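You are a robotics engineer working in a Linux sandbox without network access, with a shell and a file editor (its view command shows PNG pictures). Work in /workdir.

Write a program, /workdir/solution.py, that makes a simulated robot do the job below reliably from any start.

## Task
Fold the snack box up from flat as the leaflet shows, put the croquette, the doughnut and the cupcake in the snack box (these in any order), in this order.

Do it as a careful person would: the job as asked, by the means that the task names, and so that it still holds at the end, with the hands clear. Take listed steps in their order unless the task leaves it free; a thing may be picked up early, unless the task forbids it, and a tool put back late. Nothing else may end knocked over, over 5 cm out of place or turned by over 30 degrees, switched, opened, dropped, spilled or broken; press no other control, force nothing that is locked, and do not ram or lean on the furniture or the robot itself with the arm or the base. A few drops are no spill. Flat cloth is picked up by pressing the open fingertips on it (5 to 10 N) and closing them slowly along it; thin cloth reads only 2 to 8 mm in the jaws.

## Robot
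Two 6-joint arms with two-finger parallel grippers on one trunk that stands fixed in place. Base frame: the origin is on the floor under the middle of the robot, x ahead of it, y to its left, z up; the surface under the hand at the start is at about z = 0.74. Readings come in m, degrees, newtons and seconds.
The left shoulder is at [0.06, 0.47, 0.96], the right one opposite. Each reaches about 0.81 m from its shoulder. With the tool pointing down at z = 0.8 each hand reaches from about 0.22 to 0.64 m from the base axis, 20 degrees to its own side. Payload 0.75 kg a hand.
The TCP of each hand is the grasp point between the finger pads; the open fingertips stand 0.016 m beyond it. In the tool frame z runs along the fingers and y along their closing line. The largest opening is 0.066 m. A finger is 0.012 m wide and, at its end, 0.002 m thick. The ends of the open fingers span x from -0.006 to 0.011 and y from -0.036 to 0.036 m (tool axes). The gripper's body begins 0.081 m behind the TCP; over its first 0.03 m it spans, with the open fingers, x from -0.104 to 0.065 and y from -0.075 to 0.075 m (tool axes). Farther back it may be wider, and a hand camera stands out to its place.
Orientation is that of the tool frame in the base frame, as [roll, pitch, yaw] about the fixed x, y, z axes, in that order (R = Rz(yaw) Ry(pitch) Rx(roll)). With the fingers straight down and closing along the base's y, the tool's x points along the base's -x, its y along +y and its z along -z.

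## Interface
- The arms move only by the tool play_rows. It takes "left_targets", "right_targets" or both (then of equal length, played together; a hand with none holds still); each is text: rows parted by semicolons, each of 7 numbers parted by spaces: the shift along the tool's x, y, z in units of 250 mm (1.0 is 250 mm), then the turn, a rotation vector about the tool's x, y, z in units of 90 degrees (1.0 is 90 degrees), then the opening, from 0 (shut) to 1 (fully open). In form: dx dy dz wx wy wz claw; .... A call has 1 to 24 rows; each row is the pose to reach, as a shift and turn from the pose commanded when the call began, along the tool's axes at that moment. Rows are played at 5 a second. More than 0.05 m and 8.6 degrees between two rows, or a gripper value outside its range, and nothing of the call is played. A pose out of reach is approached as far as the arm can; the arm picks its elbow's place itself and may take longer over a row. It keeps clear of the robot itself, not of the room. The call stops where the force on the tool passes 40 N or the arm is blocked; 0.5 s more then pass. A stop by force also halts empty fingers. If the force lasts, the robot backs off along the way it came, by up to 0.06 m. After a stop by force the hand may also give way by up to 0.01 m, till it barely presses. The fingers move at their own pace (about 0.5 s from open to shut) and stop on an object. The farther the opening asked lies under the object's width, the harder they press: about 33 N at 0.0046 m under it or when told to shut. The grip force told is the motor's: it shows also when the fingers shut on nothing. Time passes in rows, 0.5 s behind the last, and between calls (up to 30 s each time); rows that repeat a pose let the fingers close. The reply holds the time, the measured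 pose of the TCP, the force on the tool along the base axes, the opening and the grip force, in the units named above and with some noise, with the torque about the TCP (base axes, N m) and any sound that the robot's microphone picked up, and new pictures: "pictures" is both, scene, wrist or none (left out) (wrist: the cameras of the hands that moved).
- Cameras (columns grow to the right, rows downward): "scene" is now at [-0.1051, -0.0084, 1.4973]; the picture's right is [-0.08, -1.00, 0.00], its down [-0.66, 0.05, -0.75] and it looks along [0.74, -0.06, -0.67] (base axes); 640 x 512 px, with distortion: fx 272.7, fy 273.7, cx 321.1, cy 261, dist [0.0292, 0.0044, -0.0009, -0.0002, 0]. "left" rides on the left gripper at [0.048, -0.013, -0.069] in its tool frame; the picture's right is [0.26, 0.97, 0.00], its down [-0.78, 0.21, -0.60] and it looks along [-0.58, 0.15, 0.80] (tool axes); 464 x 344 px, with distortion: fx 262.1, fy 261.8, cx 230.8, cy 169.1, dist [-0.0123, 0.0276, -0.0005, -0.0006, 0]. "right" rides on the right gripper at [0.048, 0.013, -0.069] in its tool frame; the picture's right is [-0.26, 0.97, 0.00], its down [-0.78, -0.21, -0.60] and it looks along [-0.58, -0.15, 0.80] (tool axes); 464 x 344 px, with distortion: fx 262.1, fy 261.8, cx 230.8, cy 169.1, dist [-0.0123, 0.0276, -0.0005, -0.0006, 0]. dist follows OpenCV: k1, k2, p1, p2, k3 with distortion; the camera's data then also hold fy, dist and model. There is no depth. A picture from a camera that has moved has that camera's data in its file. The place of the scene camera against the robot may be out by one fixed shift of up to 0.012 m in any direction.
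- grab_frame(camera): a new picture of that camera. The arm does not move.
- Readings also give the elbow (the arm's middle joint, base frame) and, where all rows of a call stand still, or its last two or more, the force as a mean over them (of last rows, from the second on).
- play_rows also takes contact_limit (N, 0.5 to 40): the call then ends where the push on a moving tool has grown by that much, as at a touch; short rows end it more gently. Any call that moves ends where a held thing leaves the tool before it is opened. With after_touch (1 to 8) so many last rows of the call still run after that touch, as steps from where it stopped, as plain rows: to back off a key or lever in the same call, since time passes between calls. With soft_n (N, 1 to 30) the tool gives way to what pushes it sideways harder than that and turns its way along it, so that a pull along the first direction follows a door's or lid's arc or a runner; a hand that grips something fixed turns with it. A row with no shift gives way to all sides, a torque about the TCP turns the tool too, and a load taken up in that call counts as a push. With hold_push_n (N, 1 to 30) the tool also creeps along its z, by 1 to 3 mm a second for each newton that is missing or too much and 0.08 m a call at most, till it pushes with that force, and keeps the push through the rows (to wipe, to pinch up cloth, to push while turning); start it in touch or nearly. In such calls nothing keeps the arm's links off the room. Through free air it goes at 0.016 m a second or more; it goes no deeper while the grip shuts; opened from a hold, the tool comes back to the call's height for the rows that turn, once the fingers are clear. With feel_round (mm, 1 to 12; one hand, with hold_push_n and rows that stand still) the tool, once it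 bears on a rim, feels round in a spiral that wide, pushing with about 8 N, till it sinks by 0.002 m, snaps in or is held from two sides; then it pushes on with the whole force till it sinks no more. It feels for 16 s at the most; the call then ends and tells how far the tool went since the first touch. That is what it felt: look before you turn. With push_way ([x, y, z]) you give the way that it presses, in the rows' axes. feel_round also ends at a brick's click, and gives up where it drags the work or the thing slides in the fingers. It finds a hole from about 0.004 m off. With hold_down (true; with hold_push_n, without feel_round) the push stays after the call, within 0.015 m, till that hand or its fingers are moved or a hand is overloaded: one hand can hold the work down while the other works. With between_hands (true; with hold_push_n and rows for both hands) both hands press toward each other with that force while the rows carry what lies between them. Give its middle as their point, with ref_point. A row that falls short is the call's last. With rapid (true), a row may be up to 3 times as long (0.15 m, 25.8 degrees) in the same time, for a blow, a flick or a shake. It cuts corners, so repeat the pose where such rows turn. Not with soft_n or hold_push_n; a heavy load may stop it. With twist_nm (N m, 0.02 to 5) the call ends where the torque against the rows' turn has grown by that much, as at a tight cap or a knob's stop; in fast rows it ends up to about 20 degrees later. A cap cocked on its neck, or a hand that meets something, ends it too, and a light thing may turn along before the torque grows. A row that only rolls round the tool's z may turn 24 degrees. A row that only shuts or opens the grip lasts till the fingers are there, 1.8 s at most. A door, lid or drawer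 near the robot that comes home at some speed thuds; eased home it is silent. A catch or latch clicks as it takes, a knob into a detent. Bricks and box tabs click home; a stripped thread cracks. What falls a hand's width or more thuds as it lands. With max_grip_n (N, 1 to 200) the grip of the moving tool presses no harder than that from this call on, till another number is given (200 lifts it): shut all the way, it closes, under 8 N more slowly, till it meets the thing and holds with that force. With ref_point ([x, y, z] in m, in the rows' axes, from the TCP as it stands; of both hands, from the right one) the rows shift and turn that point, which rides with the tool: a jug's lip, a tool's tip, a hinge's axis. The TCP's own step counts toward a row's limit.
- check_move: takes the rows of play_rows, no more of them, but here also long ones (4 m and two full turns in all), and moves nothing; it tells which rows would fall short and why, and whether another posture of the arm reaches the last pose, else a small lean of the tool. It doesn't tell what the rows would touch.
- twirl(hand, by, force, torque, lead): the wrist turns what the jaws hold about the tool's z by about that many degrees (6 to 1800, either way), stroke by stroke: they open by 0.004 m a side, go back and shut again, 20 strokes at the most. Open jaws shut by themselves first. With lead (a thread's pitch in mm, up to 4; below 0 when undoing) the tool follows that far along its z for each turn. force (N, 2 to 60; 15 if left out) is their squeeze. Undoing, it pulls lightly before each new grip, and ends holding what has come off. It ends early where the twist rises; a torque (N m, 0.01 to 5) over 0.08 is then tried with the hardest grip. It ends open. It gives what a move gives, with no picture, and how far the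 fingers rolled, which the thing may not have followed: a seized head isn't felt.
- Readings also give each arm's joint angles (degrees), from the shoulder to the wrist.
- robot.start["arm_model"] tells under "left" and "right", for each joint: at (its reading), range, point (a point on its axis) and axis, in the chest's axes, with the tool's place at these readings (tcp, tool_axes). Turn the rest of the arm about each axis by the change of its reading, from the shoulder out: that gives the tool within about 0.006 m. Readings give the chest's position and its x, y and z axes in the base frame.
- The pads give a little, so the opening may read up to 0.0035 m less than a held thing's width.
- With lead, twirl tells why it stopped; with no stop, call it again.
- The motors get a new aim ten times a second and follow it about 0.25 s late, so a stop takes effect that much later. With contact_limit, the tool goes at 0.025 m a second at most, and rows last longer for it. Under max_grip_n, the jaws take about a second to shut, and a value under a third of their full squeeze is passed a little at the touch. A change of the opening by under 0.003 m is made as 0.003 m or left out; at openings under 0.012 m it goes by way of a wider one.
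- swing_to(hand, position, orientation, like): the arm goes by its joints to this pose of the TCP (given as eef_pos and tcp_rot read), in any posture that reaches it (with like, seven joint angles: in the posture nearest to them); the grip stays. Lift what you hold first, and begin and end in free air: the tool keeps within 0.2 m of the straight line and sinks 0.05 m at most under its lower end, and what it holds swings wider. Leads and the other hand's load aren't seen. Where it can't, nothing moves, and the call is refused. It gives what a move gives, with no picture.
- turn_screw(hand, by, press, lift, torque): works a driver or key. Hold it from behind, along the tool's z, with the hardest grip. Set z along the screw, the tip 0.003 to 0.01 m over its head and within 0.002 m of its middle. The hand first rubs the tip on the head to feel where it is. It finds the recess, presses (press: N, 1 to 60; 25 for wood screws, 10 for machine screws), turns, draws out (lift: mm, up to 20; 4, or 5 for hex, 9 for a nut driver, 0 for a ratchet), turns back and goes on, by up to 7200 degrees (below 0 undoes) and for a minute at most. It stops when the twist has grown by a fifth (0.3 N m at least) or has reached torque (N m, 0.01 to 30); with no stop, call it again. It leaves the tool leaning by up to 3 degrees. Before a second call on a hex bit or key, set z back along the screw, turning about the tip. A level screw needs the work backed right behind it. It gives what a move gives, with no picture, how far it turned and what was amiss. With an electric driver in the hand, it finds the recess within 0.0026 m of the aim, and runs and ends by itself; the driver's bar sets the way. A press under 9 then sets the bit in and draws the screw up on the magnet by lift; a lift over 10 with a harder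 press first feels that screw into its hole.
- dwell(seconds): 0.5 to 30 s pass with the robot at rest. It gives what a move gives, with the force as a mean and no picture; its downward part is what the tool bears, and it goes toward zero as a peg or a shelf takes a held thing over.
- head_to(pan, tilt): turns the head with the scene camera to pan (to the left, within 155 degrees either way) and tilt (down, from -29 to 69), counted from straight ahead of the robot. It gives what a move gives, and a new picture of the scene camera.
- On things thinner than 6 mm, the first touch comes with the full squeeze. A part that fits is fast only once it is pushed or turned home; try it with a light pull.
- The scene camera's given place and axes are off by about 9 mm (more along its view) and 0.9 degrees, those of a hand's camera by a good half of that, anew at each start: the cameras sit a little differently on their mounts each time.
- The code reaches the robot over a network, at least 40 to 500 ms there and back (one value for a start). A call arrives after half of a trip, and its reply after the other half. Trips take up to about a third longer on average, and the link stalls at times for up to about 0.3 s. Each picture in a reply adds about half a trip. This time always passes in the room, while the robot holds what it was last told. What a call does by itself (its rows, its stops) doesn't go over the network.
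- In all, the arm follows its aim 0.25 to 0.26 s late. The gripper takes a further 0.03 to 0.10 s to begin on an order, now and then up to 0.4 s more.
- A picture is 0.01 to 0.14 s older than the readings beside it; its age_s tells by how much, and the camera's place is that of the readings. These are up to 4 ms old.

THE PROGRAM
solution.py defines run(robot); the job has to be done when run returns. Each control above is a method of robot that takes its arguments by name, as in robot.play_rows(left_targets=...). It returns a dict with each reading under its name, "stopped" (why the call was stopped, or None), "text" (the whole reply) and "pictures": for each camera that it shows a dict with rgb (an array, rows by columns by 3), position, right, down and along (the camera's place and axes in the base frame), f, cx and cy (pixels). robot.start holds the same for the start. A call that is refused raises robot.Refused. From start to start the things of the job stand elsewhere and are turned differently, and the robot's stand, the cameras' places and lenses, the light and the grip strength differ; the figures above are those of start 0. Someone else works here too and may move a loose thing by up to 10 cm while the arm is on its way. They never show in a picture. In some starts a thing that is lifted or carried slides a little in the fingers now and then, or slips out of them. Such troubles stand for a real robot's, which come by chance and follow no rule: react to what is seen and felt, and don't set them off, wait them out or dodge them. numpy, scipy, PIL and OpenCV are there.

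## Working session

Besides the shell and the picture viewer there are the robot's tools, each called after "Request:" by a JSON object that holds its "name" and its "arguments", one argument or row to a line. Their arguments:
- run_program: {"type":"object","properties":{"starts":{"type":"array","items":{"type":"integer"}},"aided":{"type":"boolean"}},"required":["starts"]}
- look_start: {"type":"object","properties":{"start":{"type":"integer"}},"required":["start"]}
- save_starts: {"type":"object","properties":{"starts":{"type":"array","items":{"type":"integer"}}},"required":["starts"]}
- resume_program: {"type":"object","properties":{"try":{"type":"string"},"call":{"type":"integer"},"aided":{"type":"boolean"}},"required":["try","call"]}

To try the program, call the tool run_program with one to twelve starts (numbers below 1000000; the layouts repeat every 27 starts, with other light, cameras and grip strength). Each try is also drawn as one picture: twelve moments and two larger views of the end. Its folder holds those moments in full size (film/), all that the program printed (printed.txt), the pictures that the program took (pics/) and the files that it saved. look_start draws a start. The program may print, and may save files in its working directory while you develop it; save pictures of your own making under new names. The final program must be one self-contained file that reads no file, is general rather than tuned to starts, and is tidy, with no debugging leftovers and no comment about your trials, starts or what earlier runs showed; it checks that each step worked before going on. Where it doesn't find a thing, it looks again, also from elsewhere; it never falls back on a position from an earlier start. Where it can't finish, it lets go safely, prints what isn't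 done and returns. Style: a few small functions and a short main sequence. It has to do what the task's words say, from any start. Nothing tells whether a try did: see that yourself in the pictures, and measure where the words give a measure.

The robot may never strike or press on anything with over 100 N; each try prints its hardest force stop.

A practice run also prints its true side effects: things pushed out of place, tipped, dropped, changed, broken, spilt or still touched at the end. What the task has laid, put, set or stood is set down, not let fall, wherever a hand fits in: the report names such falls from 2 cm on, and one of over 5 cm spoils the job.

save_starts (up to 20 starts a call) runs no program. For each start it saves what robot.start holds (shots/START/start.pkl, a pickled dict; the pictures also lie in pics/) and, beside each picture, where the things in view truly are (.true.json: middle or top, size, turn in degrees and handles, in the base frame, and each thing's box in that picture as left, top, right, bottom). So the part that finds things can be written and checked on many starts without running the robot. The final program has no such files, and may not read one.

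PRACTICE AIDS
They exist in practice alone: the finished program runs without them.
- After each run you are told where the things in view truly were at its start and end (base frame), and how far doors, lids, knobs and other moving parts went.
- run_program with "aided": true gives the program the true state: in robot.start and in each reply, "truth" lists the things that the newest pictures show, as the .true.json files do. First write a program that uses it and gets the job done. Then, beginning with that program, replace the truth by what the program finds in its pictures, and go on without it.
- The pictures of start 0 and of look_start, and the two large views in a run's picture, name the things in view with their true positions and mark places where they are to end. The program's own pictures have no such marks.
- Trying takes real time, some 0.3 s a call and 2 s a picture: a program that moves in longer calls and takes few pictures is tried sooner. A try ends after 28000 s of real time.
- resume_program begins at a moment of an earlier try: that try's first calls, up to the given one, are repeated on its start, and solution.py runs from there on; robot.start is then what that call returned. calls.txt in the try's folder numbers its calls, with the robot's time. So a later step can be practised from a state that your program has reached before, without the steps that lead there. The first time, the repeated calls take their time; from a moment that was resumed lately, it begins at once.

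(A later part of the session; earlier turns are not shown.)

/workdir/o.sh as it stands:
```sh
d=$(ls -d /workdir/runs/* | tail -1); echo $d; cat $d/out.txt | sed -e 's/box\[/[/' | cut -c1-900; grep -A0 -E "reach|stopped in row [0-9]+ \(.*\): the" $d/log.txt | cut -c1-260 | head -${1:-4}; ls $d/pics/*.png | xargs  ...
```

```bash
cd /workdir; ./o.sh | sed 's/ rfe-1//; s/ rbe-1//; s/ r[oti]1//g'
```

```text
/workdir/runs/049_start16
bear lF[-5  4 12]o2 [0.383, 0.091, 0.742] y90 t0 F77 B77 lfe83 lbe74
tilted rF[ 1  2 -2]o0 lF[ 0  0 -2]o2 [0.384, 0.098, 0.767] y88 t9 F70 B77 lfe83 lbe74
low rF[-2 -2  2]o0 lF[-1  1 -1]o2 [0.384, 0.098, 0.768] y88 t9 F70 B77 lfe83 lbe74
x83 z21 rF[-3 -3  1]o0 lF[-1 -1 -2]o2 [0.385, 0.098, 0.768] y88 t9 F70 B77 lfe83 lbe74
x80 z28 rF[-1 -2  0]o0 lF[-2  2  2]o2 [0.388, 0.098, 0.765] y88 t8 F70 B77 lfe83 lbe74 lo1
x76 z32 rF[-2 -3  0]o0 lF[-3  2  1]o2 [0.388, 0.099, 0.753] y89 t6 F71 B77 lfe83 lbe74 lo8 lt4 li4
x70 z35 rF[-2 -2 -2]o0 lF[-3  2  1]o2 [0.384, 0.099, 0.747] y89 t2 F79 B77 lfe83 lbe74 lo15 lt8 li7
x65 z38 rF[-2 -6  1]o0 lF[-5  6 12]o2 [0.386, 0.099, 0.745] y88 t3 F80 B77 lfe83 lbe74 lo14 lt9 li8
bear lF[-3  7 10]o2 [0.387, 0.099, 0.744] y88 t3 F80 B77 lfe83 lbe74 lo14 lt10 li9
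x46 rF[-3 -6  2]o0 lF[-5  7 12]o2 [0.387, 0.099, 0.742] y89 t0 F77 B77 lfe83 lbe74 lo9 lt39 li15
x28 rF[-3 -6  2]o0 lF[-2  6 11]o2 [0.388, 0.099, 0.742] y89 t0 F77 B77 lfe83 lbe74 lo11 lt63 li14
x15 rF[-2 -5  1]o0 lF[-3  6 10]o2 [0.388, 0.099, 0.742] y89 t0 F77 B77 lfe83 lbe74 lo12 lt84 li13
x3 rF[-2 -6  2]o0 lF[-3  6 11]o2 [0.388, 0.099, 0.742] y89 t0 F77 B77 lfe83 lbe74 lo11 lt107 li12
(4, 60, 35) rF[ 0 -2 -3]o0 lF[-2  6 10]o2 [0.388, 0.098, 0.742] y89 t0 F77 B77 lfe83 lbe74 lo10 lt102 li8
(4, 88, 30) rF[ 0  0 -2]o0 lF[-1  6 10]o2 [0.388, 0.098, 0.742] y89 t0 F77 B77 lfe83 lbe74 lo2 lt56 li2
(-8, 88, 30) rF[-4 -3  0]o0 lF[-1  5 10]o2 [0.388, 0.098, 0.742] y89 t0 F78 B77 lfe83 lbe74 lo2 lt56 li2
(-22, 82, 25) rF[-3 -4  1]o0 lF[-2  6 10]o2 [0.388, 0.097, 0.742] y89 t0 F78 B77 lfe83 lbe74 lo2 lt56 li2
(-33, 70, 22) rF[-3 -5  1]o0 lF[-1  5 10]o2 [0.388, 0.097, 0.742] y89 t0 F78 B77 lfe83 lbe74 lo2 lt56 li2
(-38, 58, 20) rF[-3 -4  1]o0 lF[ 0  4 10]o2 [0.388, 0.097, 0.742] y89 t0 F78 B77 lfe83 lbe74 lo2 lt56 li2
(-38, 56, 18, 60) rF[ 4  5 -1]o60 lF[-2  5 10]o2 [0.388, 0.097, 0.742] y89 t0 F78 B77 lfe83 lbe74 lo2 lt56 li2
(-36, 42, 14, 48) rF[-4 -4  1]o48 lF[-1  5 10]o2 [0.388, 0.097, 0.742] y89 t0 F78 B77 lfe83 lbe74 lo2 lt56 li2
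(-30, 30, 10, 36) rF[-4 -5  1]o36 lF[-1  4 10]o2 [0.388, 0.097, 0.742] y89 t0 F78 B77 lfe83 lbe74 lo2 lt56 li2
(-20, 20, 6, 26) rF[-4 -5  2]o26 lF[-2  4 10]o2 [0.388, 0.097, 0.742] y89 t0 F78 B77 lfe83 lbe74 lo2 lt56 li2
(-12, 16, 2, 16) rF[-3 -6  2]o16 lF[-2  4 11]o2 [0.388, 0.096, 0.742] y89 t0 F78 B77 lfe83 lbe73 lo2 lt56 li2
(-5, 16, 0, 0) rF[-4 -6  1]o0 lF[-2  5 12]o2 [0.388, 0.096, 0.742] y89 t0 F78 B76 lfe81 lbe74 lo2 lt56 li2
dw rF[-3 -5  0]o0 lF[-3  5 12]o2 [0.388, 0.096, 0.742] y89 t0 F78 B76 lfe81 lbe74 lo2 lt56 li2
rest rF[-1  0 -3]o28 lF[-2  6 11]o2 [0.388, 0.096, 0.742] y89 t0 F78 B78 lfe81 lbe61 lo2 lt56 li2
283_scene.png 302_scene.png 318_scene.png 
```

```bash
cd /workdir; ls; wc -l *.py
```

```text
__pycache__
dev.py
fake.py
fitk.py
last.sh
lay.py
o.sh
pics
prim.py
reach.py
runs
shots
solution.py
st.py
start0
tools_v.py
v
  160 dev.py
   37 fake.py
   24 fitk.py
   11 lay.py
   77 prim.py
   19 reach.py
    6 solution.py
  111 st.py
   25 tools_v.py
  470 total
```

```bash
cd /workdir; cat dev.py prim.py
```

```text
import numpy as np, pickle, json, re
from scipy.spatial.transform import Rotation as Rot
np.set_printoptions(precision=3,suppress=True,linewidth=200)
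HANDS=('left','right')
def unit(v):
    v=np.array(v,float); return v/np.linalg.norm(v)
def rv(axis,deg): return Rot.from_rotvec(unit(axis)*np.radians(deg)).as_matrix()
def Rz(d): return rv([0,0,1],d)
def frame(z,y=None,x=None):
    z=unit(z)
    if y is None: y=np.cross(z,x)
    y=unit(np.array(y,float)-z*np.dot(y,z))
    return np.column_stack([np.cross(y,z),y,z])
def aim(az,el,roll=0):
    """fingers point to azimuth az, el below the horizon; roll 0: jaws level, camera underneath/behind"""
    return Rz(az)@rv([0,1,0],el-90)@np.diag([-1.,1,-1])@Rz(roll)
def pose(r,h):
    return np.array(r[h+'_eef_pos']), Rot.from_euler('xyz',r[h+'_tcp_rot'],degrees=True).as_matrix()
class Kin:
    def __init__(s,m):
        s.i=[0,1,3,4,5,6]
        s.at=np.array(m['at'])[s.i]; s.pt=np.array(m['point'])[s.i]+[0,0,.96]; s.ax=np.array(m['axis'])[s.i]
        s.rng=np.array(m['range'])[s.i]; s.tcp=np.array(m['tcp'])+[0,0,.96]; s.R=Rot.from_matrix(np.array(m['tool_axes']).T).as_matrix()
    def fk(s,q,jac=False):
        R=np.eye(3); t=np.zeros(3); P=[];A=[]
        for k in range(6):
            p=R@s.pt[k]+t; a=R@s.ax[k]; P.append(p);A.append(a)
            Q=rv(a,q[k]-s.at[k]); R=Q@R; t=Q@(t-p)+p
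        p=R@s.tcp+t
        if jac:
            P=np.array(P);A=np.array(A)
            return p,R@s.R,np.vstack([np.cross(A,p-P).T,A.T]),P
        return p,R@s.R
    def ik(s,p,R,q):
        q=np.array(q,float)
        for _ in range(60):
            p1,R1,J,_=s.fk(q,True)
            e=np.r_[p-p1,Rot.from_matrix(R@R1.T).as_rotvec()]
            if np.abs(e).max()<1e-4: break
            d=np.degrees(J.T@np.linalg.solve(J@J.T+1e-4*np.eye(6),e))
            q=np.clip(q+d*min(1,20/np.abs(d).max()),s.rng[:,0],s.rng[:,1])
        return q,np.linalg.norm(e[:3]),np.degrees(np.linalg.norm(e[3:]))
SHORT={'front wall':'F','back wall':'B','left front ear':'lfe','left back ear':'lbe','right front ear':'rfe','right back ear':'rbe','left outer wall':'lo','left wall top':'lt','left inner wall':'li','right outer wall':'ro','right wall top':'rt','right inner wall':'ri'}
class Bot:
    def __init__(s,robot):
        s.r=robot; s.last=robot.start; s.T={}
        s.cmd={h:pose(robot.start,h) for h in HANDS}; s.g={h:(1 if robot.start[h+'_opening']>.06 else robot.start[h+'_opening']/.066) for h in HANDS}
        s.K={h:Kin(robot.start['arm_model'][h] if 'arm_model' in robot.start else pickle.load(open('/workdir/shots/14/start.pkl','rb'))['arm_model'][h]) for h in HANDS}
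        s.log=open('log.txt','w'); s.n=0; s.lax=False; s.rec=[]; s.npic=0; s.both=True; s.take(robot.start,0)
        if robot.start['time']>0:
            import glob
            for f in sorted(glob.glob('/workdir/runs/*/rec.pkl'))[::-1]:
                try: m=[x for x in pickle.load(open(f,'rb')) if abs(x[1]['time']-robot.start['time'])<.05 and np.allclose(x[1]['left_eef_pos'],robot.start['left_eef_pos'],atol=.001)]
                except Exception: continue
                if m: s.cmd=dict(m[0][0]); s.p('cmd from',f); break
    def p(s,*a): print(*a,file=s.log,flush=True)
    def take(s,r,n=1):
        s.n+=n; s.last={**s.last,**r}
        for t in r.get('truth',[]): s.T[t['name']]=t
        return r
    def box(s):
        b=s.T['snack box']; return np.array(b['centre']),b['yaw']
    def state(s):
        now={t['name']:t for t in s.last.get('truth',[])}
        b=now.get('snack box')
        return (f"box{b['centre']} y{b['yaw']:.0f} t{b['tilt']} " if b else '')+' '.join(f"{v}{now['snack box '+k]['now']:.0f}" for k,v in SHORT.items() if 'snack box '+k in now and abs(now['snack box '+k]['now'])>.5)
    def meas(s,h): return pose(s.last,h)
    def report(s,hs,tag=''):
        r=s.last
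        s.p(f"#{s.n} {tag}",*[f"{h[0]}:{(np.array(r[h+'_eef_pos'])*1000).round().astype(int)} e{((s.meas(h)[0]-s.cmd[h][0])*1000).round().astype(int)} F{np.array(r[h+'_force']).round().astype(int)} o{r[h+'_opening']*1000:.0f}" for h in hs],'|',s.state(),(r['stopped'] or '').replace('the force on the tool changed by as much as was asked; the commanded pose now lies on the row\'s line, as far along as the tool got','touch'),*[f'{k}={r[k]}' for k in r if 'sound' in k or 'heard' in k])
    def call(s,name,**k):
        r=s.take(getattr(s.r,name)(**k))
        if r['pictures']: pickle.dump(r,open(f'pic{s.n:03d}.pkl','wb'))
        return r
    def play(s,paths,step=.03,turn=8,tag='',**k):
        """paths: hand -> list of (p,R,g) waypoints (same count)"""
        hs=list(paths); rows={h:[] for h in hs}; cur={h:(*s.cmd[h],s.g[h]) for h in hs}
        for i in range(len(paths[hs[0]])):
            nxt={}
            for h in hs:
                p,R,g=paths[h][i]
                nxt[h]=(cur[h][0] if p is None else np.array(p,float),cur[h][1] if R is None else R,cur[h][2] if g is None else g)
            W={h:Rot.from_matrix(cur[h][1].T@nxt[h][1]).as_rotvec() for h in hs}
            n=int(max(max(np.linalg.norm(nxt[h][0]-cur[h][0])/step,np.degrees(np.linalg.norm(W[h]))/turn) for h in hs))+1
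            for j in range(1,n+1):
                for h in hs:
                    rows[h].append((cur[h][0]+(nxt[h][0]-cur[h][0])*j/n,cur[h][1]@Rot.from_rotvec(W[h]*j/n).as_matrix(),cur[h][2]+(nxt[h][2]-cur[h][2])*j/n))
            cur=nxt
        N=len(rows[hs[0]]); pics=k.pop('pictures',None)
        for a in range(0,N,20):
            arg={}
            for h in hs:
                p0,R0=s.cmd[h]
                arg[h+'_targets']=';'.join(' '.join('%.5f'%v for v in [*(R0.T@(p-p0)/.25),*(Rot.from_matrix(R0.T@R).as_rotvec()/(np.pi/2)),g]) for p,R,g in rows[h][a:a+20])
            if pics and a+20>=N: arg['pictures']=pics
            off={h:s.meas(h)[0]-s.cmd[h][0] for h in hs}
            r=s.call('play_rows',**arg,**k)
            for h in hs:
                p,R,g=rows[h][a:a+20][-1]; before=s.cmd[h]; s.cmd[h]=(p,R); s.g[h]=g
                if r['stopped']:
                    m=re.search(r'in row (\d+)',r['stopped'])
                    if m and "row's line" in r['stopped']:
                        i=int(m.group(1))-1; seq=[before]+[x[:2] for x in rows[h][a:a+20]]
                        (p0,R0),(p1,R1)=seq[i],seq[i+1]; d=p1-p0
                        t=np.clip((s.meas(h)[0]-p0)@d/max(d@d,1e-9),-2,1)
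                        s.cmd[h]=(p0+t*d,R0@Rot.from_rotvec(Rot.from_matrix(R0.T@R1).as_rotvec()*max(t,0)).as_matrix())
                    else: s.cmd[h]=s.meas(h)
            s.rec.append(({h:s.cmd[h] for h in HANDS},{a:v for a,v in r.items() if a not in('pictures','text')},tag,hs)); pickle.dump(s.rec,open('rec.pkl','wb'))
            extra=[l for l in r['text'].split('\n') if not l.startswith(('time','left_','right_','chest','head','left joints','right joints','stopped in','stops so far'))]
            s.report(HANDS if s.both else hs,tag)
            if extra: s.p('     ',extra)
            if 'out of reach' in r['text'] and not s.lax: raise SystemExit('out of reach')
            if r['stopped'] and 'held thing left' in r['stopped'] and not s.lax:
                i=a+int(re.search(r'in row (\d+)',r['stopped']).group(1))
                return s.play({h:rows[h][min(i,N-1):] for h in hs},step=step*1.5,turn=turn,tag=tag,**k)
            if r['stopped']: break
        return r
    def go(s,h,p=None,R=None,g=None,**k): return s.play({h:[(p,R,g)]},**k)
    def by(s,h,d,**k): return s.go(h,s.cmd[h][0]+np.array(d),**k)
    def pic(s,*cams):
        for c in cams: r=s.call('grab_frame',camera=c)
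        return r
def tip(R,side=0,g=0): return R@np.array([0.002,side*(g*0.033+0.001),0.016])
def low(R): return 1 if R[2,1]<0 else -1
def boxframe(b,near=None):
    c,yaw=b.box()
    if near is not None: yaw=near+(yaw-near+90)%180-90
    B=Rz(yaw); c=np.array([c[0],c[1],.74])
    return (lambda x,y,z: c+B@np.array([x,y,z])/1000),B,yaw
def hold(b,h,n=12,rows=8):
    b.by(h,[0,0,-.045],contact_limit=5,tag='touch')
    b.play({h:[(None,None,None)]*rows},hold_push_n=n,hold_down=True,push_way=list(b.cmd[h][1].T@[0,0,-1]),tag='hold')
def servo(b,h,p,R=None,n=2,tol=.0015,**k):
    b.go(h,p,R,**k)
    for _ in range(n):
        e=np.array(p)-b.meas(h)[0]
        if np.linalg.norm(e)<tol: break
        b.by(h,e)
SH={'left':np.array([.06,.47,.96]),'right':np.array([.06,-.47,.96])}
R0=np.array([[0,0,1.],[0,1,0],[-1,0,0]])
def joints(h,p,R):
    """analytic IK, wrist bent down; degrees as the robot reads them; also the spare reach"""
    w=np.array(p)-.2*R[:,2]-SH[h]; a=np.arctan2(w[1],w[0]); r=np.hypot(w[0],w[1]); d=np.linalg.norm(w)
    L1,L2=.3059,.3; dd=min(d,L1+L2-1e-6); e=np.arctan2(w[2],r)
    up=e+np.arccos((L1**2+dd**2-L2**2)/(2*L1*dd)); fo=e-np.arccos((L2**2+dd**2-L1**2)/(2*L2*dd))
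    M=(Rz(np.degrees(a))@rv([0,1,0],-np.degrees(fo))).T@R@R0.T
    q6=np.degrees(np.arccos(np.clip(M[0,0],-1,1))); q5=np.degrees(np.arctan2(M[1,0],-M[2,0])); q7=np.degrees(np.arctan2(M[0,1],M[0,2]))
    q2=78.75-np.degrees(up); s=1 if h=='right' else -1
    return np.array([s*np.degrees(a),q2,90-q2-np.degrees(fo),s*q5,q6,s*q7]),L1+L2-d
def J(h,p,R):
    q,m=joints(h,p,R); return f"{q.round().astype(int)} spare{m*1000:.0f}"

def comp(b,h):
    J=b.K[h].fk(np.array(b.last[h+'_joint angles'])[b.K[h].i],True)[2][:3]
    return J@np.diag(1/np.array([50,265,227,78,200,10.]))@J.T

def C_at(b,h,p,R):
    J=b.K[h].fk(joints(h,p,R)[0],True)[2][:3]
    return J@np.diag(1/np.array([50,265,227,78,200,10.]))@J.T
UP=np.array([0,0,1.])
from dev import *
X,Y=np.array([1.,0,0]),np.array([0,1.,0])
OTHER={'left':'right','right':'left'}; SIDE={'left':1,'right':-1}
def down(bulge,*tilts):
    """fingers down, camera mount toward bulge; each (direction,deg) swings the fingertips that way"""
    R=frame(-UP,x=-np.array(bulge))
    for d,a in tilts: R=rv(np.cross(-UP,d),a)@R
    return R
def ftip(R,g=0,out=None):
    s=0 if out is None else np.sign(R[:,1]@out)
    return R@[0.002,s*g*.033,.016]
def box(b):
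    """centre on the table, u (to the left along the box), v (away from the robot)"""
    c,yaw=b.box(); yaw=(yaw+180)%180
    u=Rz(yaw)@X; return np.array([c[0],c[1],.74]),u,np.cross(u,UP)
def two(b,h,path,**k):
    return b.play({h:path,OTHER[h]:[(None,None,None)]*len(path)},**k)
def F(b,h): return np.array(b.last[h+'_force'])
def touch(b,h,d=.04): return b.by(h,-UP*d,contact_limit=5,tag='touch')
def press(b,h,n,side=np.zeros(3)):
    for _ in range(3):
        e=-n*UP+side+F(b,h)
        if np.linalg.norm(e)<3.5: break
        two(b,h,[(b.cmd[h][0]+.8*comp(b,h)@e,None,None)]*2,tag='press',step=.008)
def relax(b,h,d=np.zeros(3)):
    p=b.meas(h)[0]; b.play({h:[(p,None,None),(p+d,None,None)]},tag='relax')
def hook(b,h,n,N,L,rise,out):
    """fingertip on the table outside an edge; returns the tip pose at the edge"""
    e=np.cross(UP,n); p0=b.meas(h)[0]
    two(b,h,[(p0+n*.016+comp(b,h)@(3*n-2*UP),None,None)],step=.008,tag='slide')
    p0=None
    for i in range(30):
        f=F(b,h); p=b.meas(h)[0]; C=comp(b,h)
        if p0 is None and -f@n>N-3: p0=p
        dz=0 if p0 is None else p[2]-p0[2]
        th=np.arcsin(np.clip(dz/L,0,.95)); a=n*np.cos(th)-UP*np.sin(th); t=n*np.sin(th)+UP*np.cos(th)
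        print(f"dz{dz*1e3:.1f} N{-f@a:.0f} Fz{f[2]:.1f} Fe{f@e:.0f} H{F(b,OTHER[h]).round()} {b.state()}",file=out,flush=True)
        if i>8 and p0 is None: raise SystemExit('no edge')
        if dz>rise or (p0 is not None and -f@a<N*.3): break
        d=.7*C@(np.clip(N+f@a,-4,6)*a+.4*(f@e)*e)
        d+=t*(.005 if p0 is not None else 0)+(.5*(f[2]-5)*C@UP if p0 is None else 0)
        two(b,h,[(b.cmd[h][0]+d,None,None)]*2,tag='up')
    return p0 if p0 is not None else b.meas(h)[0]
def servo2(b,h,p,n=3,tol=.0015,**k):
    for _ in range(n):
        e=p-b.meas(h)[0]
        if np.linalg.norm(e)<tol: break
        two(b,h,[(b.cmd[h][0]+e,None,None)]*2,tag='servo',**k)

def ang(b,name): return b.T['snack box '+name]['now']
def hook2(b,h,n,N,L,rise,name,H=22,share=.6,up=.005):
    """both fingertips have just touched down"""
    o=OTHER[h]; e=np.cross(UP,n); s=''; h0=b.meas(o)[0]; CH=comp(b,o)
    def step(d,P): return b.play({h:[(b.cmd[h][0]+d,None,None)]*2,o:[(h0+CH@(-H*UP-P*n),None,None)]*2},step=.008,tag='hook')
    step(np.zeros(3),0)
    step(n*.016+comp(b,h)@(3*n-2*UP),3)
    for i in range(5):
        f=F(b,h)
        if -f@n>N-3 and abs(f@e)<3: break
        step(.8*comp(b,h)@(np.clip(N+f@n,-4,9)*n+(f@e)*e+(f[2]-5)*UP),share*N)
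    else: return b.meas(h)[0],False,'no edge'
    p0=b.meas(h)[0]; ok=False
    for i in range(20):
        f=F(b,h); p=b.meas(h)[0]; dz=p[2]-p0[2]
        th=np.arcsin(np.clip(dz/L,0,.95)); a=n*np.cos(th)-UP*np.sin(th); t=n*np.sin(th)+UP*np.cos(th)
        s+=f" [{dz*1e3:.1f} {L*1e3*np.sin(np.radians(ang(b,name)))-dz*1e3:+.1f} N{-f@a:.0f} e{f@e:.0f} z{f[2]:.0f}]"
        if -f@a<N*.3 or f[2]<-12: break
        if dz>rise: ok=True; break
        step(.7*comp(b,h)@(np.clip(N+f@a,-4,6)*a+.6*(f@e)*e)+t*up,share*N)
    return p0,ok,s+f" holder{((b.meas(o)[0]-h0)*1e3).round()}{F(b,o).round()}"

def hinge(b,c,d):
    """truth angle of the panel whose pivot lies nearest to c+d"""
    best=min((t for t in b.last.get('truth',[]) if 'pivot' in t),key=lambda t:np.linalg.norm(np.array(t['pivot'])-c-d),default=None)
    return best['now'] if best and np.linalg.norm(np.array(best['pivot'])-c-d)<.04 else np.nan
def opening(b,h): return b.last[h+'_opening']/.066
def torque(b,h): return np.array(b.last[h+'_wrist_torque'])
```

```bash
cd /workdir; cat st.py; cat solution.py
```

```text
from prim import *
def cs(d): return np.cos(np.radians(d)),np.sin(np.radians(d))
def sync(b,h): b.cmd[h]=(b.meas(h)[0],b.cmd[h][1])
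def seat(b,h,p,R,g):
    b.play({h:[(p+UP*.07,R,g),(p+UP*.014,R,g)]}); servo(b,h,p+UP*.014); touch(b,h)
def push(b,h,H): return dict(hold_push_n=H,push_way=list(b.cmd[h][1].T@-UP))
def unload(b,h): b.cmd[h]=(b.meas(h)[0]-comp(b,h)@F(b,h),b.cmd[h][1])
def drag(b,h,to):
    c,u,v=box(b); R=down(-u); seat(b,h,c-ftip(R),R,0); b.play({h:[(None,None,None)]*4},hold_push_n=8)
    b.play({h:[(b.cmd[h][0]+(np.array(to)-c)*[1,1,0],None,None)]},hold_push_n=8,step=.015)
    unload(b,h); b.go(h,b.meas(h)[0]+UP*.08,step=.015); sync(b,h); b.pic('scene')
def wall(b,h,s,out,G=17,H=21,top=145):
    g=lambda: opening(b,h)
    def rep(tag):
        p,R=b.meas(h); t=np.degrees(np.arcsin(R[:,2]@n)); c1=box(b)[0]; i=p+ftip(R,g(),n)
        print(f"{tag}[t{t:.0f} a{hinge(b,c1,o*.066):.0f} in{(i-c1)@o*1e3:.0f},{(i-c1)[2]*1e3:.0f} o{g()*66:.0f} g{b.last[h+'_grip_force']:.0f} n{F(b,h)@n:.0f} z{F(b,h)[2]:.0f} b{(c1-c)@n*1e3:.0f}]",end=' ',file=out,flush=True)
    for k in range(6):
        c,u,v=box(b); o=s*v; n=-o; e=np.cross(UP,n); a=hinge(b,c,o*.066); Rt=lambda t: down(-u,(n,t)); Hh=c+o*.0664+UP*.0015
        print(f'\n{s} rest {a:.1f}',end=' ',file=out)
        if a>16.5: break
        if k==5 or c[0]<.3: return
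        flat=a<5; t=-4; R=Rt(t); kw=lambda: push(b,h,H if flat else 16)
        seat(b,h,c+o*(.0664+.0484*cs(a)[0]+.005-.066)-ftip(R,1,n),R,1); b.play({h:[(None,None,None)]*6},**kw())
        p0=b.meas(h)[0]
        for i in range(8):
            P=comp(b,h)@(3*n); P[2]=0
            b.play({h:[(b.cmd[h][0]+P,None,None)]*3},step=.005,**kw())
            if (b.meas(h)[0]-p0)@n>.003: break
        rep(f'dr{i}')
        A=b.cmd[h][0]+ftip(R,1,n); T0=torque(b,h)@e; tq=[T0]
        while t<14 and tq[-1]<T0+.35:
            t+=1; R=Rt(t); b.play({h:[(A-ftip(R,1,n),R,1)]*2},**kw()); tq.append(torque(b,h)@e)
        rep('lv'+','.join('%.0f'%(q*10) for q in tq)); t0=t
        A=A+n*.002
        b.play({h:[(A-ftip(R,.9,n),None,.72)]*3},max_grip_n=G if flat else 12,**kw()); rep('sq')
        for dt in ([9,17,25] if flat else [10,20,30]):
            if g()<.76: break
            R=Rt(t0-dt); b.play({h:[(A+n*dt*.0003*flat-ftip(R,g(),n),R,.72)]*2},turn=1.5,step=.008,max_grip_n=(G if flat else 12)-(dt-8)*.28,**kw()); rep('')
        unload(b,h); b.call('dwell',seconds=3)
        p,R=b.meas(h); I=p+ftip(R,g(),n)
        b.play({h:[(p,R,None),(I+UP*.004-ftip(R,1,n),R,1),(I+UP*.07-ftip(Rt(0),1,n),Rt(0),1)]},step=.01); sync(b,h)
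    def at(th,r,g): return (Hh+(o*cs(th)[0]+UP*cs(th)[1])*r,down(-u,(n,90-th)),g)
    edge=lambda th: Hh+(o*cs(th)[0]+UP*cs(th)[1])*.0484
    R=Rt(0); seat(b,h,edge(a)*[1,1,0]+UP*.74+o*(.005-.066)-ftip(R,1,n),R,1); b.play({h:[(None,None,None)]*4},**push(b,h,7)); rep('seat')
    z=edge(a)[2]-.743; p0=b.cmd[h][0]; path=[]
    for th in np.linspace(a,90,12):
        d=z*cs(th)[0]/cs(th)[1]
        path.append((p0+edge(th)-edge(a)+o*(.028-d/2),R,max(d/.066,0) if th<90 else 0))
    for i in range(0,12,3):
        b.play({h:[x for x in path[i:i+3] for _ in range(2)]},max_grip_n=200,step=.01,**push(b,h,7)); rep('')
    b.play({h:[(None,None,0)]*3},max_grip_n=200); unload(b,h); rep('pinch')
    overfold(b,h,s,top); rep('rest')
def overfold(b,h,s,top):
    c,u,v=box(b); o=s*v; n=-o
    def at(th,r,g): return (Hh+(o*cs(th)[0]+UP*cs(th)[1])*r,down(-u,(n,90-th)),g)
    Hh=b.meas(h)[0]*[1,1,0]+UP*.7415; r=b.meas(h)[0][2]-.7415; Hh=Hh+comp(b,h)@(-6*UP)
    b.play({h:[at(y,r,0) for y in np.linspace(90,top,10)[1:]]},step=.01,turn=7); b.call('dwell',seconds=6); b.report([h],'over')
    b.play({h:[at(y,r,0) for y in np.linspace(top,90,10)[1:]]},step=.01,turn=7)
    p,R=b.meas(h); b.play({h:[(p,None,.4),(p+UP*.07,None,.4)]},step=.015); b.report([h],'rest')
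def pick(h,poses_of):
    def margin(f):
        Q=np.array([joints(h,p,R)[0] for p,R,g in poses_of(f)]); return 175-np.abs(np.unwrap(Q[:,5],period=360)).max()
    return max((1,-1),key=margin)

def st(b,out,tag,*hs): print(tag,' '.join(f"{h[0]}F{F(b,h).round().astype(int)}o{opening(b,h)*66:.0f}" for h in hs),b.state().replace('box',''),*[l for l in b.last['text'].split('\n') if 'sound' in l or 'heard' in l],file=out,flush=True)
def grab(b,h,out,lean=35,x=.02):
    c,u,v=box(b); k=SIDE[h]; a=hinge(b,c,k*v*.066); R=down(-k*u,(-k*u,lean),(-k*v,90-a)); p=c+k*u*x+k*v*(.0664+.032*cs(a)[0])+UP*.034
    b.play({h:[(p-R[:,2]*.06+UP*.06,R,.55),(p-R[:,2]*.06,R,.55)]}); servo(b,h,p-R[:,2]*.06); servo(b,h,p,step=.015)
    b.play({h:[(None,None,0)]*4},max_grip_n=200); st(b,out,'grab',h)
def carry(b,h,out,to,yaw):
    c,u,v=box(b); Q=Rz(yaw-np.degrees(np.arctan2(v[1],v[0]))); p,R=b.meas(h); to=np.array([*to,.74]); q=to+Q@(p-c)
    b.by(h,UP*.012); servo(b,h,q+UP*.008,Q@b.cmd[h][1],step=.02,turn=5); st(b,out,'carried',h)
def bear(b,h,out,n=10):
    b.play({h:[(None,None,None)]*8},hold_down=True,**push(b,h,n)); st(b,out,'bear',h)
def tipto(P,R,g=0,d=None): return (P-ftip(R,g,d),R,g)
def ears(b,h,out,end=138,r=.047,sides=(-1,1)):
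    k=SIDE[h]
    for s in sides:
        c,u,v=box(b); Xe,Ye=k*u,s*v; Hh=c+Xe*.095+Ye*.0664+UP*.012; R=down(v,(-Xe,33))
        S=lambda be: Hh+r*(cs(be)[0]*Xe-cs(be)[1]*Ye); p=tipto(S(-48),R)[0]
        b.play({h:[(p+UP*.07,R,0)]}); servo(b,h,p+UP*.05); servo(b,h,p,step=.015); off=b.cmd[h][0]-b.meas(h)[0]
        B=np.linspace(-48,end,16)
        for i in range(1,16,3):
            b.play({h:[tipto(S(be)+off,R) for be in B[i:i+3]]},step=.008); st(b,out,f'ear{s} {B[i+2]:.0f} e{((b.meas(h)[0]+ftip(R)-S(B[i+2]))*1e3).round()}',h,OTHER[h])
        b.call('dwell',seconds=5)
        b.play({h:[tipto(S(be)+off,R) for be in np.linspace(end,60,7)]+[tipto(S(60)+off+UP*.06+Xe*.03,R)]},step=.012); st(b,out,'rest',h,OTHER[h])

def raise_end(b,h,out,tail=.2):
    o=OTHER[h]; k=SIDE[h]; c,u,v=box(b); Xe=k*u; A=c+Xe*.0982; piv=c-Xe*tail; lift=np.degrees(.068/(.2+tail))
    sync(b,o); p0,R0=b.cmd[o]
    def held(t): Q=rv(np.cross(Xe,UP),t); return (piv+Q@(p0-piv),Q@R0,0)
    R=down(v,(-Xe,42)); T=lambda x,z,R=R: tipto(A+Xe*x/1e3+UP*z/1e3,R)
    b.play({h:[T(135,90)],o:[held(lift)]},turn=4); servo(b,o,held(lift)[0]); d=b.cmd[o][0]-held(lift)[0]; st(b,out,'tilted',h,o)
    servo(b,h,T(125,24)[0],step=.015); off=b.cmd[h][0]-b.meas(h)[0]; T0=T; T=lambda *a: (T0(*a)[0]+off,*T0(*a)[1:]); st(b,out,'low',h,o)
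    for t,phi,eng in [(1,lift-3,42),(.75,17,41),(.5,25,39),(.25,33,36),(0,40,32)]:
        t*=lift; e=(.0982+tail)*1e3*cs(t)[1]*.9; x=102*cs(phi)[0]-eng*cs(61)[0]+2; z=e+102*cs(phi)[1]-eng*cs(61)[1]
        p,Rh,g=held(t); b.play({h:[T(x,max(z,24))],o:[(p+d*t/lift,Rh,0)]},step=.005); st(b,out,f'x{x:.0f} z{z:.0f}',h,o)
    bear(b,o,out)
    for x,z in ((46,46),(28,46),(15,40),(3,33)):
        b.play({h:[T(x,z)]},step=.006); st(b,out,f'x{x}',h,o)
def roll_end(b,h,out):
    o=OTHER[h]; k=SIDE[h]; c,u,v=box(b); Xe=k*u; A=c+Xe*.0982; off=np.zeros(3)
    def T(x,z,lean,w=0): p,R,g=tipto(A+Xe*x/1e3+UP*z/1e3,down(v,(-Xe,lean)),w/66,-Xe); return (p+off,R,g)
    off=b.cmd[h][0]-T(3,33,42)[0]
    for q in [(4,60,35),(4,88,30),(-8,88,30),(-22,82,25),(-33,70,22),(-38,58,20),(-38,56,18,60),(-36,42,14,48),(-30,30,10,36),(-20,20,6,26),(-12,16,2,16),(-5,16,0,0)]:
        b.play({h:[T(*q)]*2},step=.006,turn=4); st(b,out,f'{q}',h,o)
    b.call('dwell',seconds=2); st(b,out,'dw',h,o)
    b.play({h:[T(-14,18,0,28),T(-14,90,0,28)]},step=.012); st(b,out,'rest',h,o)

def letgo(b,h):
    p,R=b.meas(h); sync(b,h); b.play({h:[(None,None,.5),(p-R[:,2]*.04+UP*.05,None,.5)]},step=.015)
import sys; sys.path.insert(0,'/workdir')
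from st import *
def run(robot):
    b=Bot(robot); out=open('out.txt','w'); b.g={'left':0,'right':0}
    b.pic('scene'); bear(b,'left',out)
    raise_end(b,'right',out); b.pic('scene'); roll_end(b,'right',out); b.pic('scene')
```

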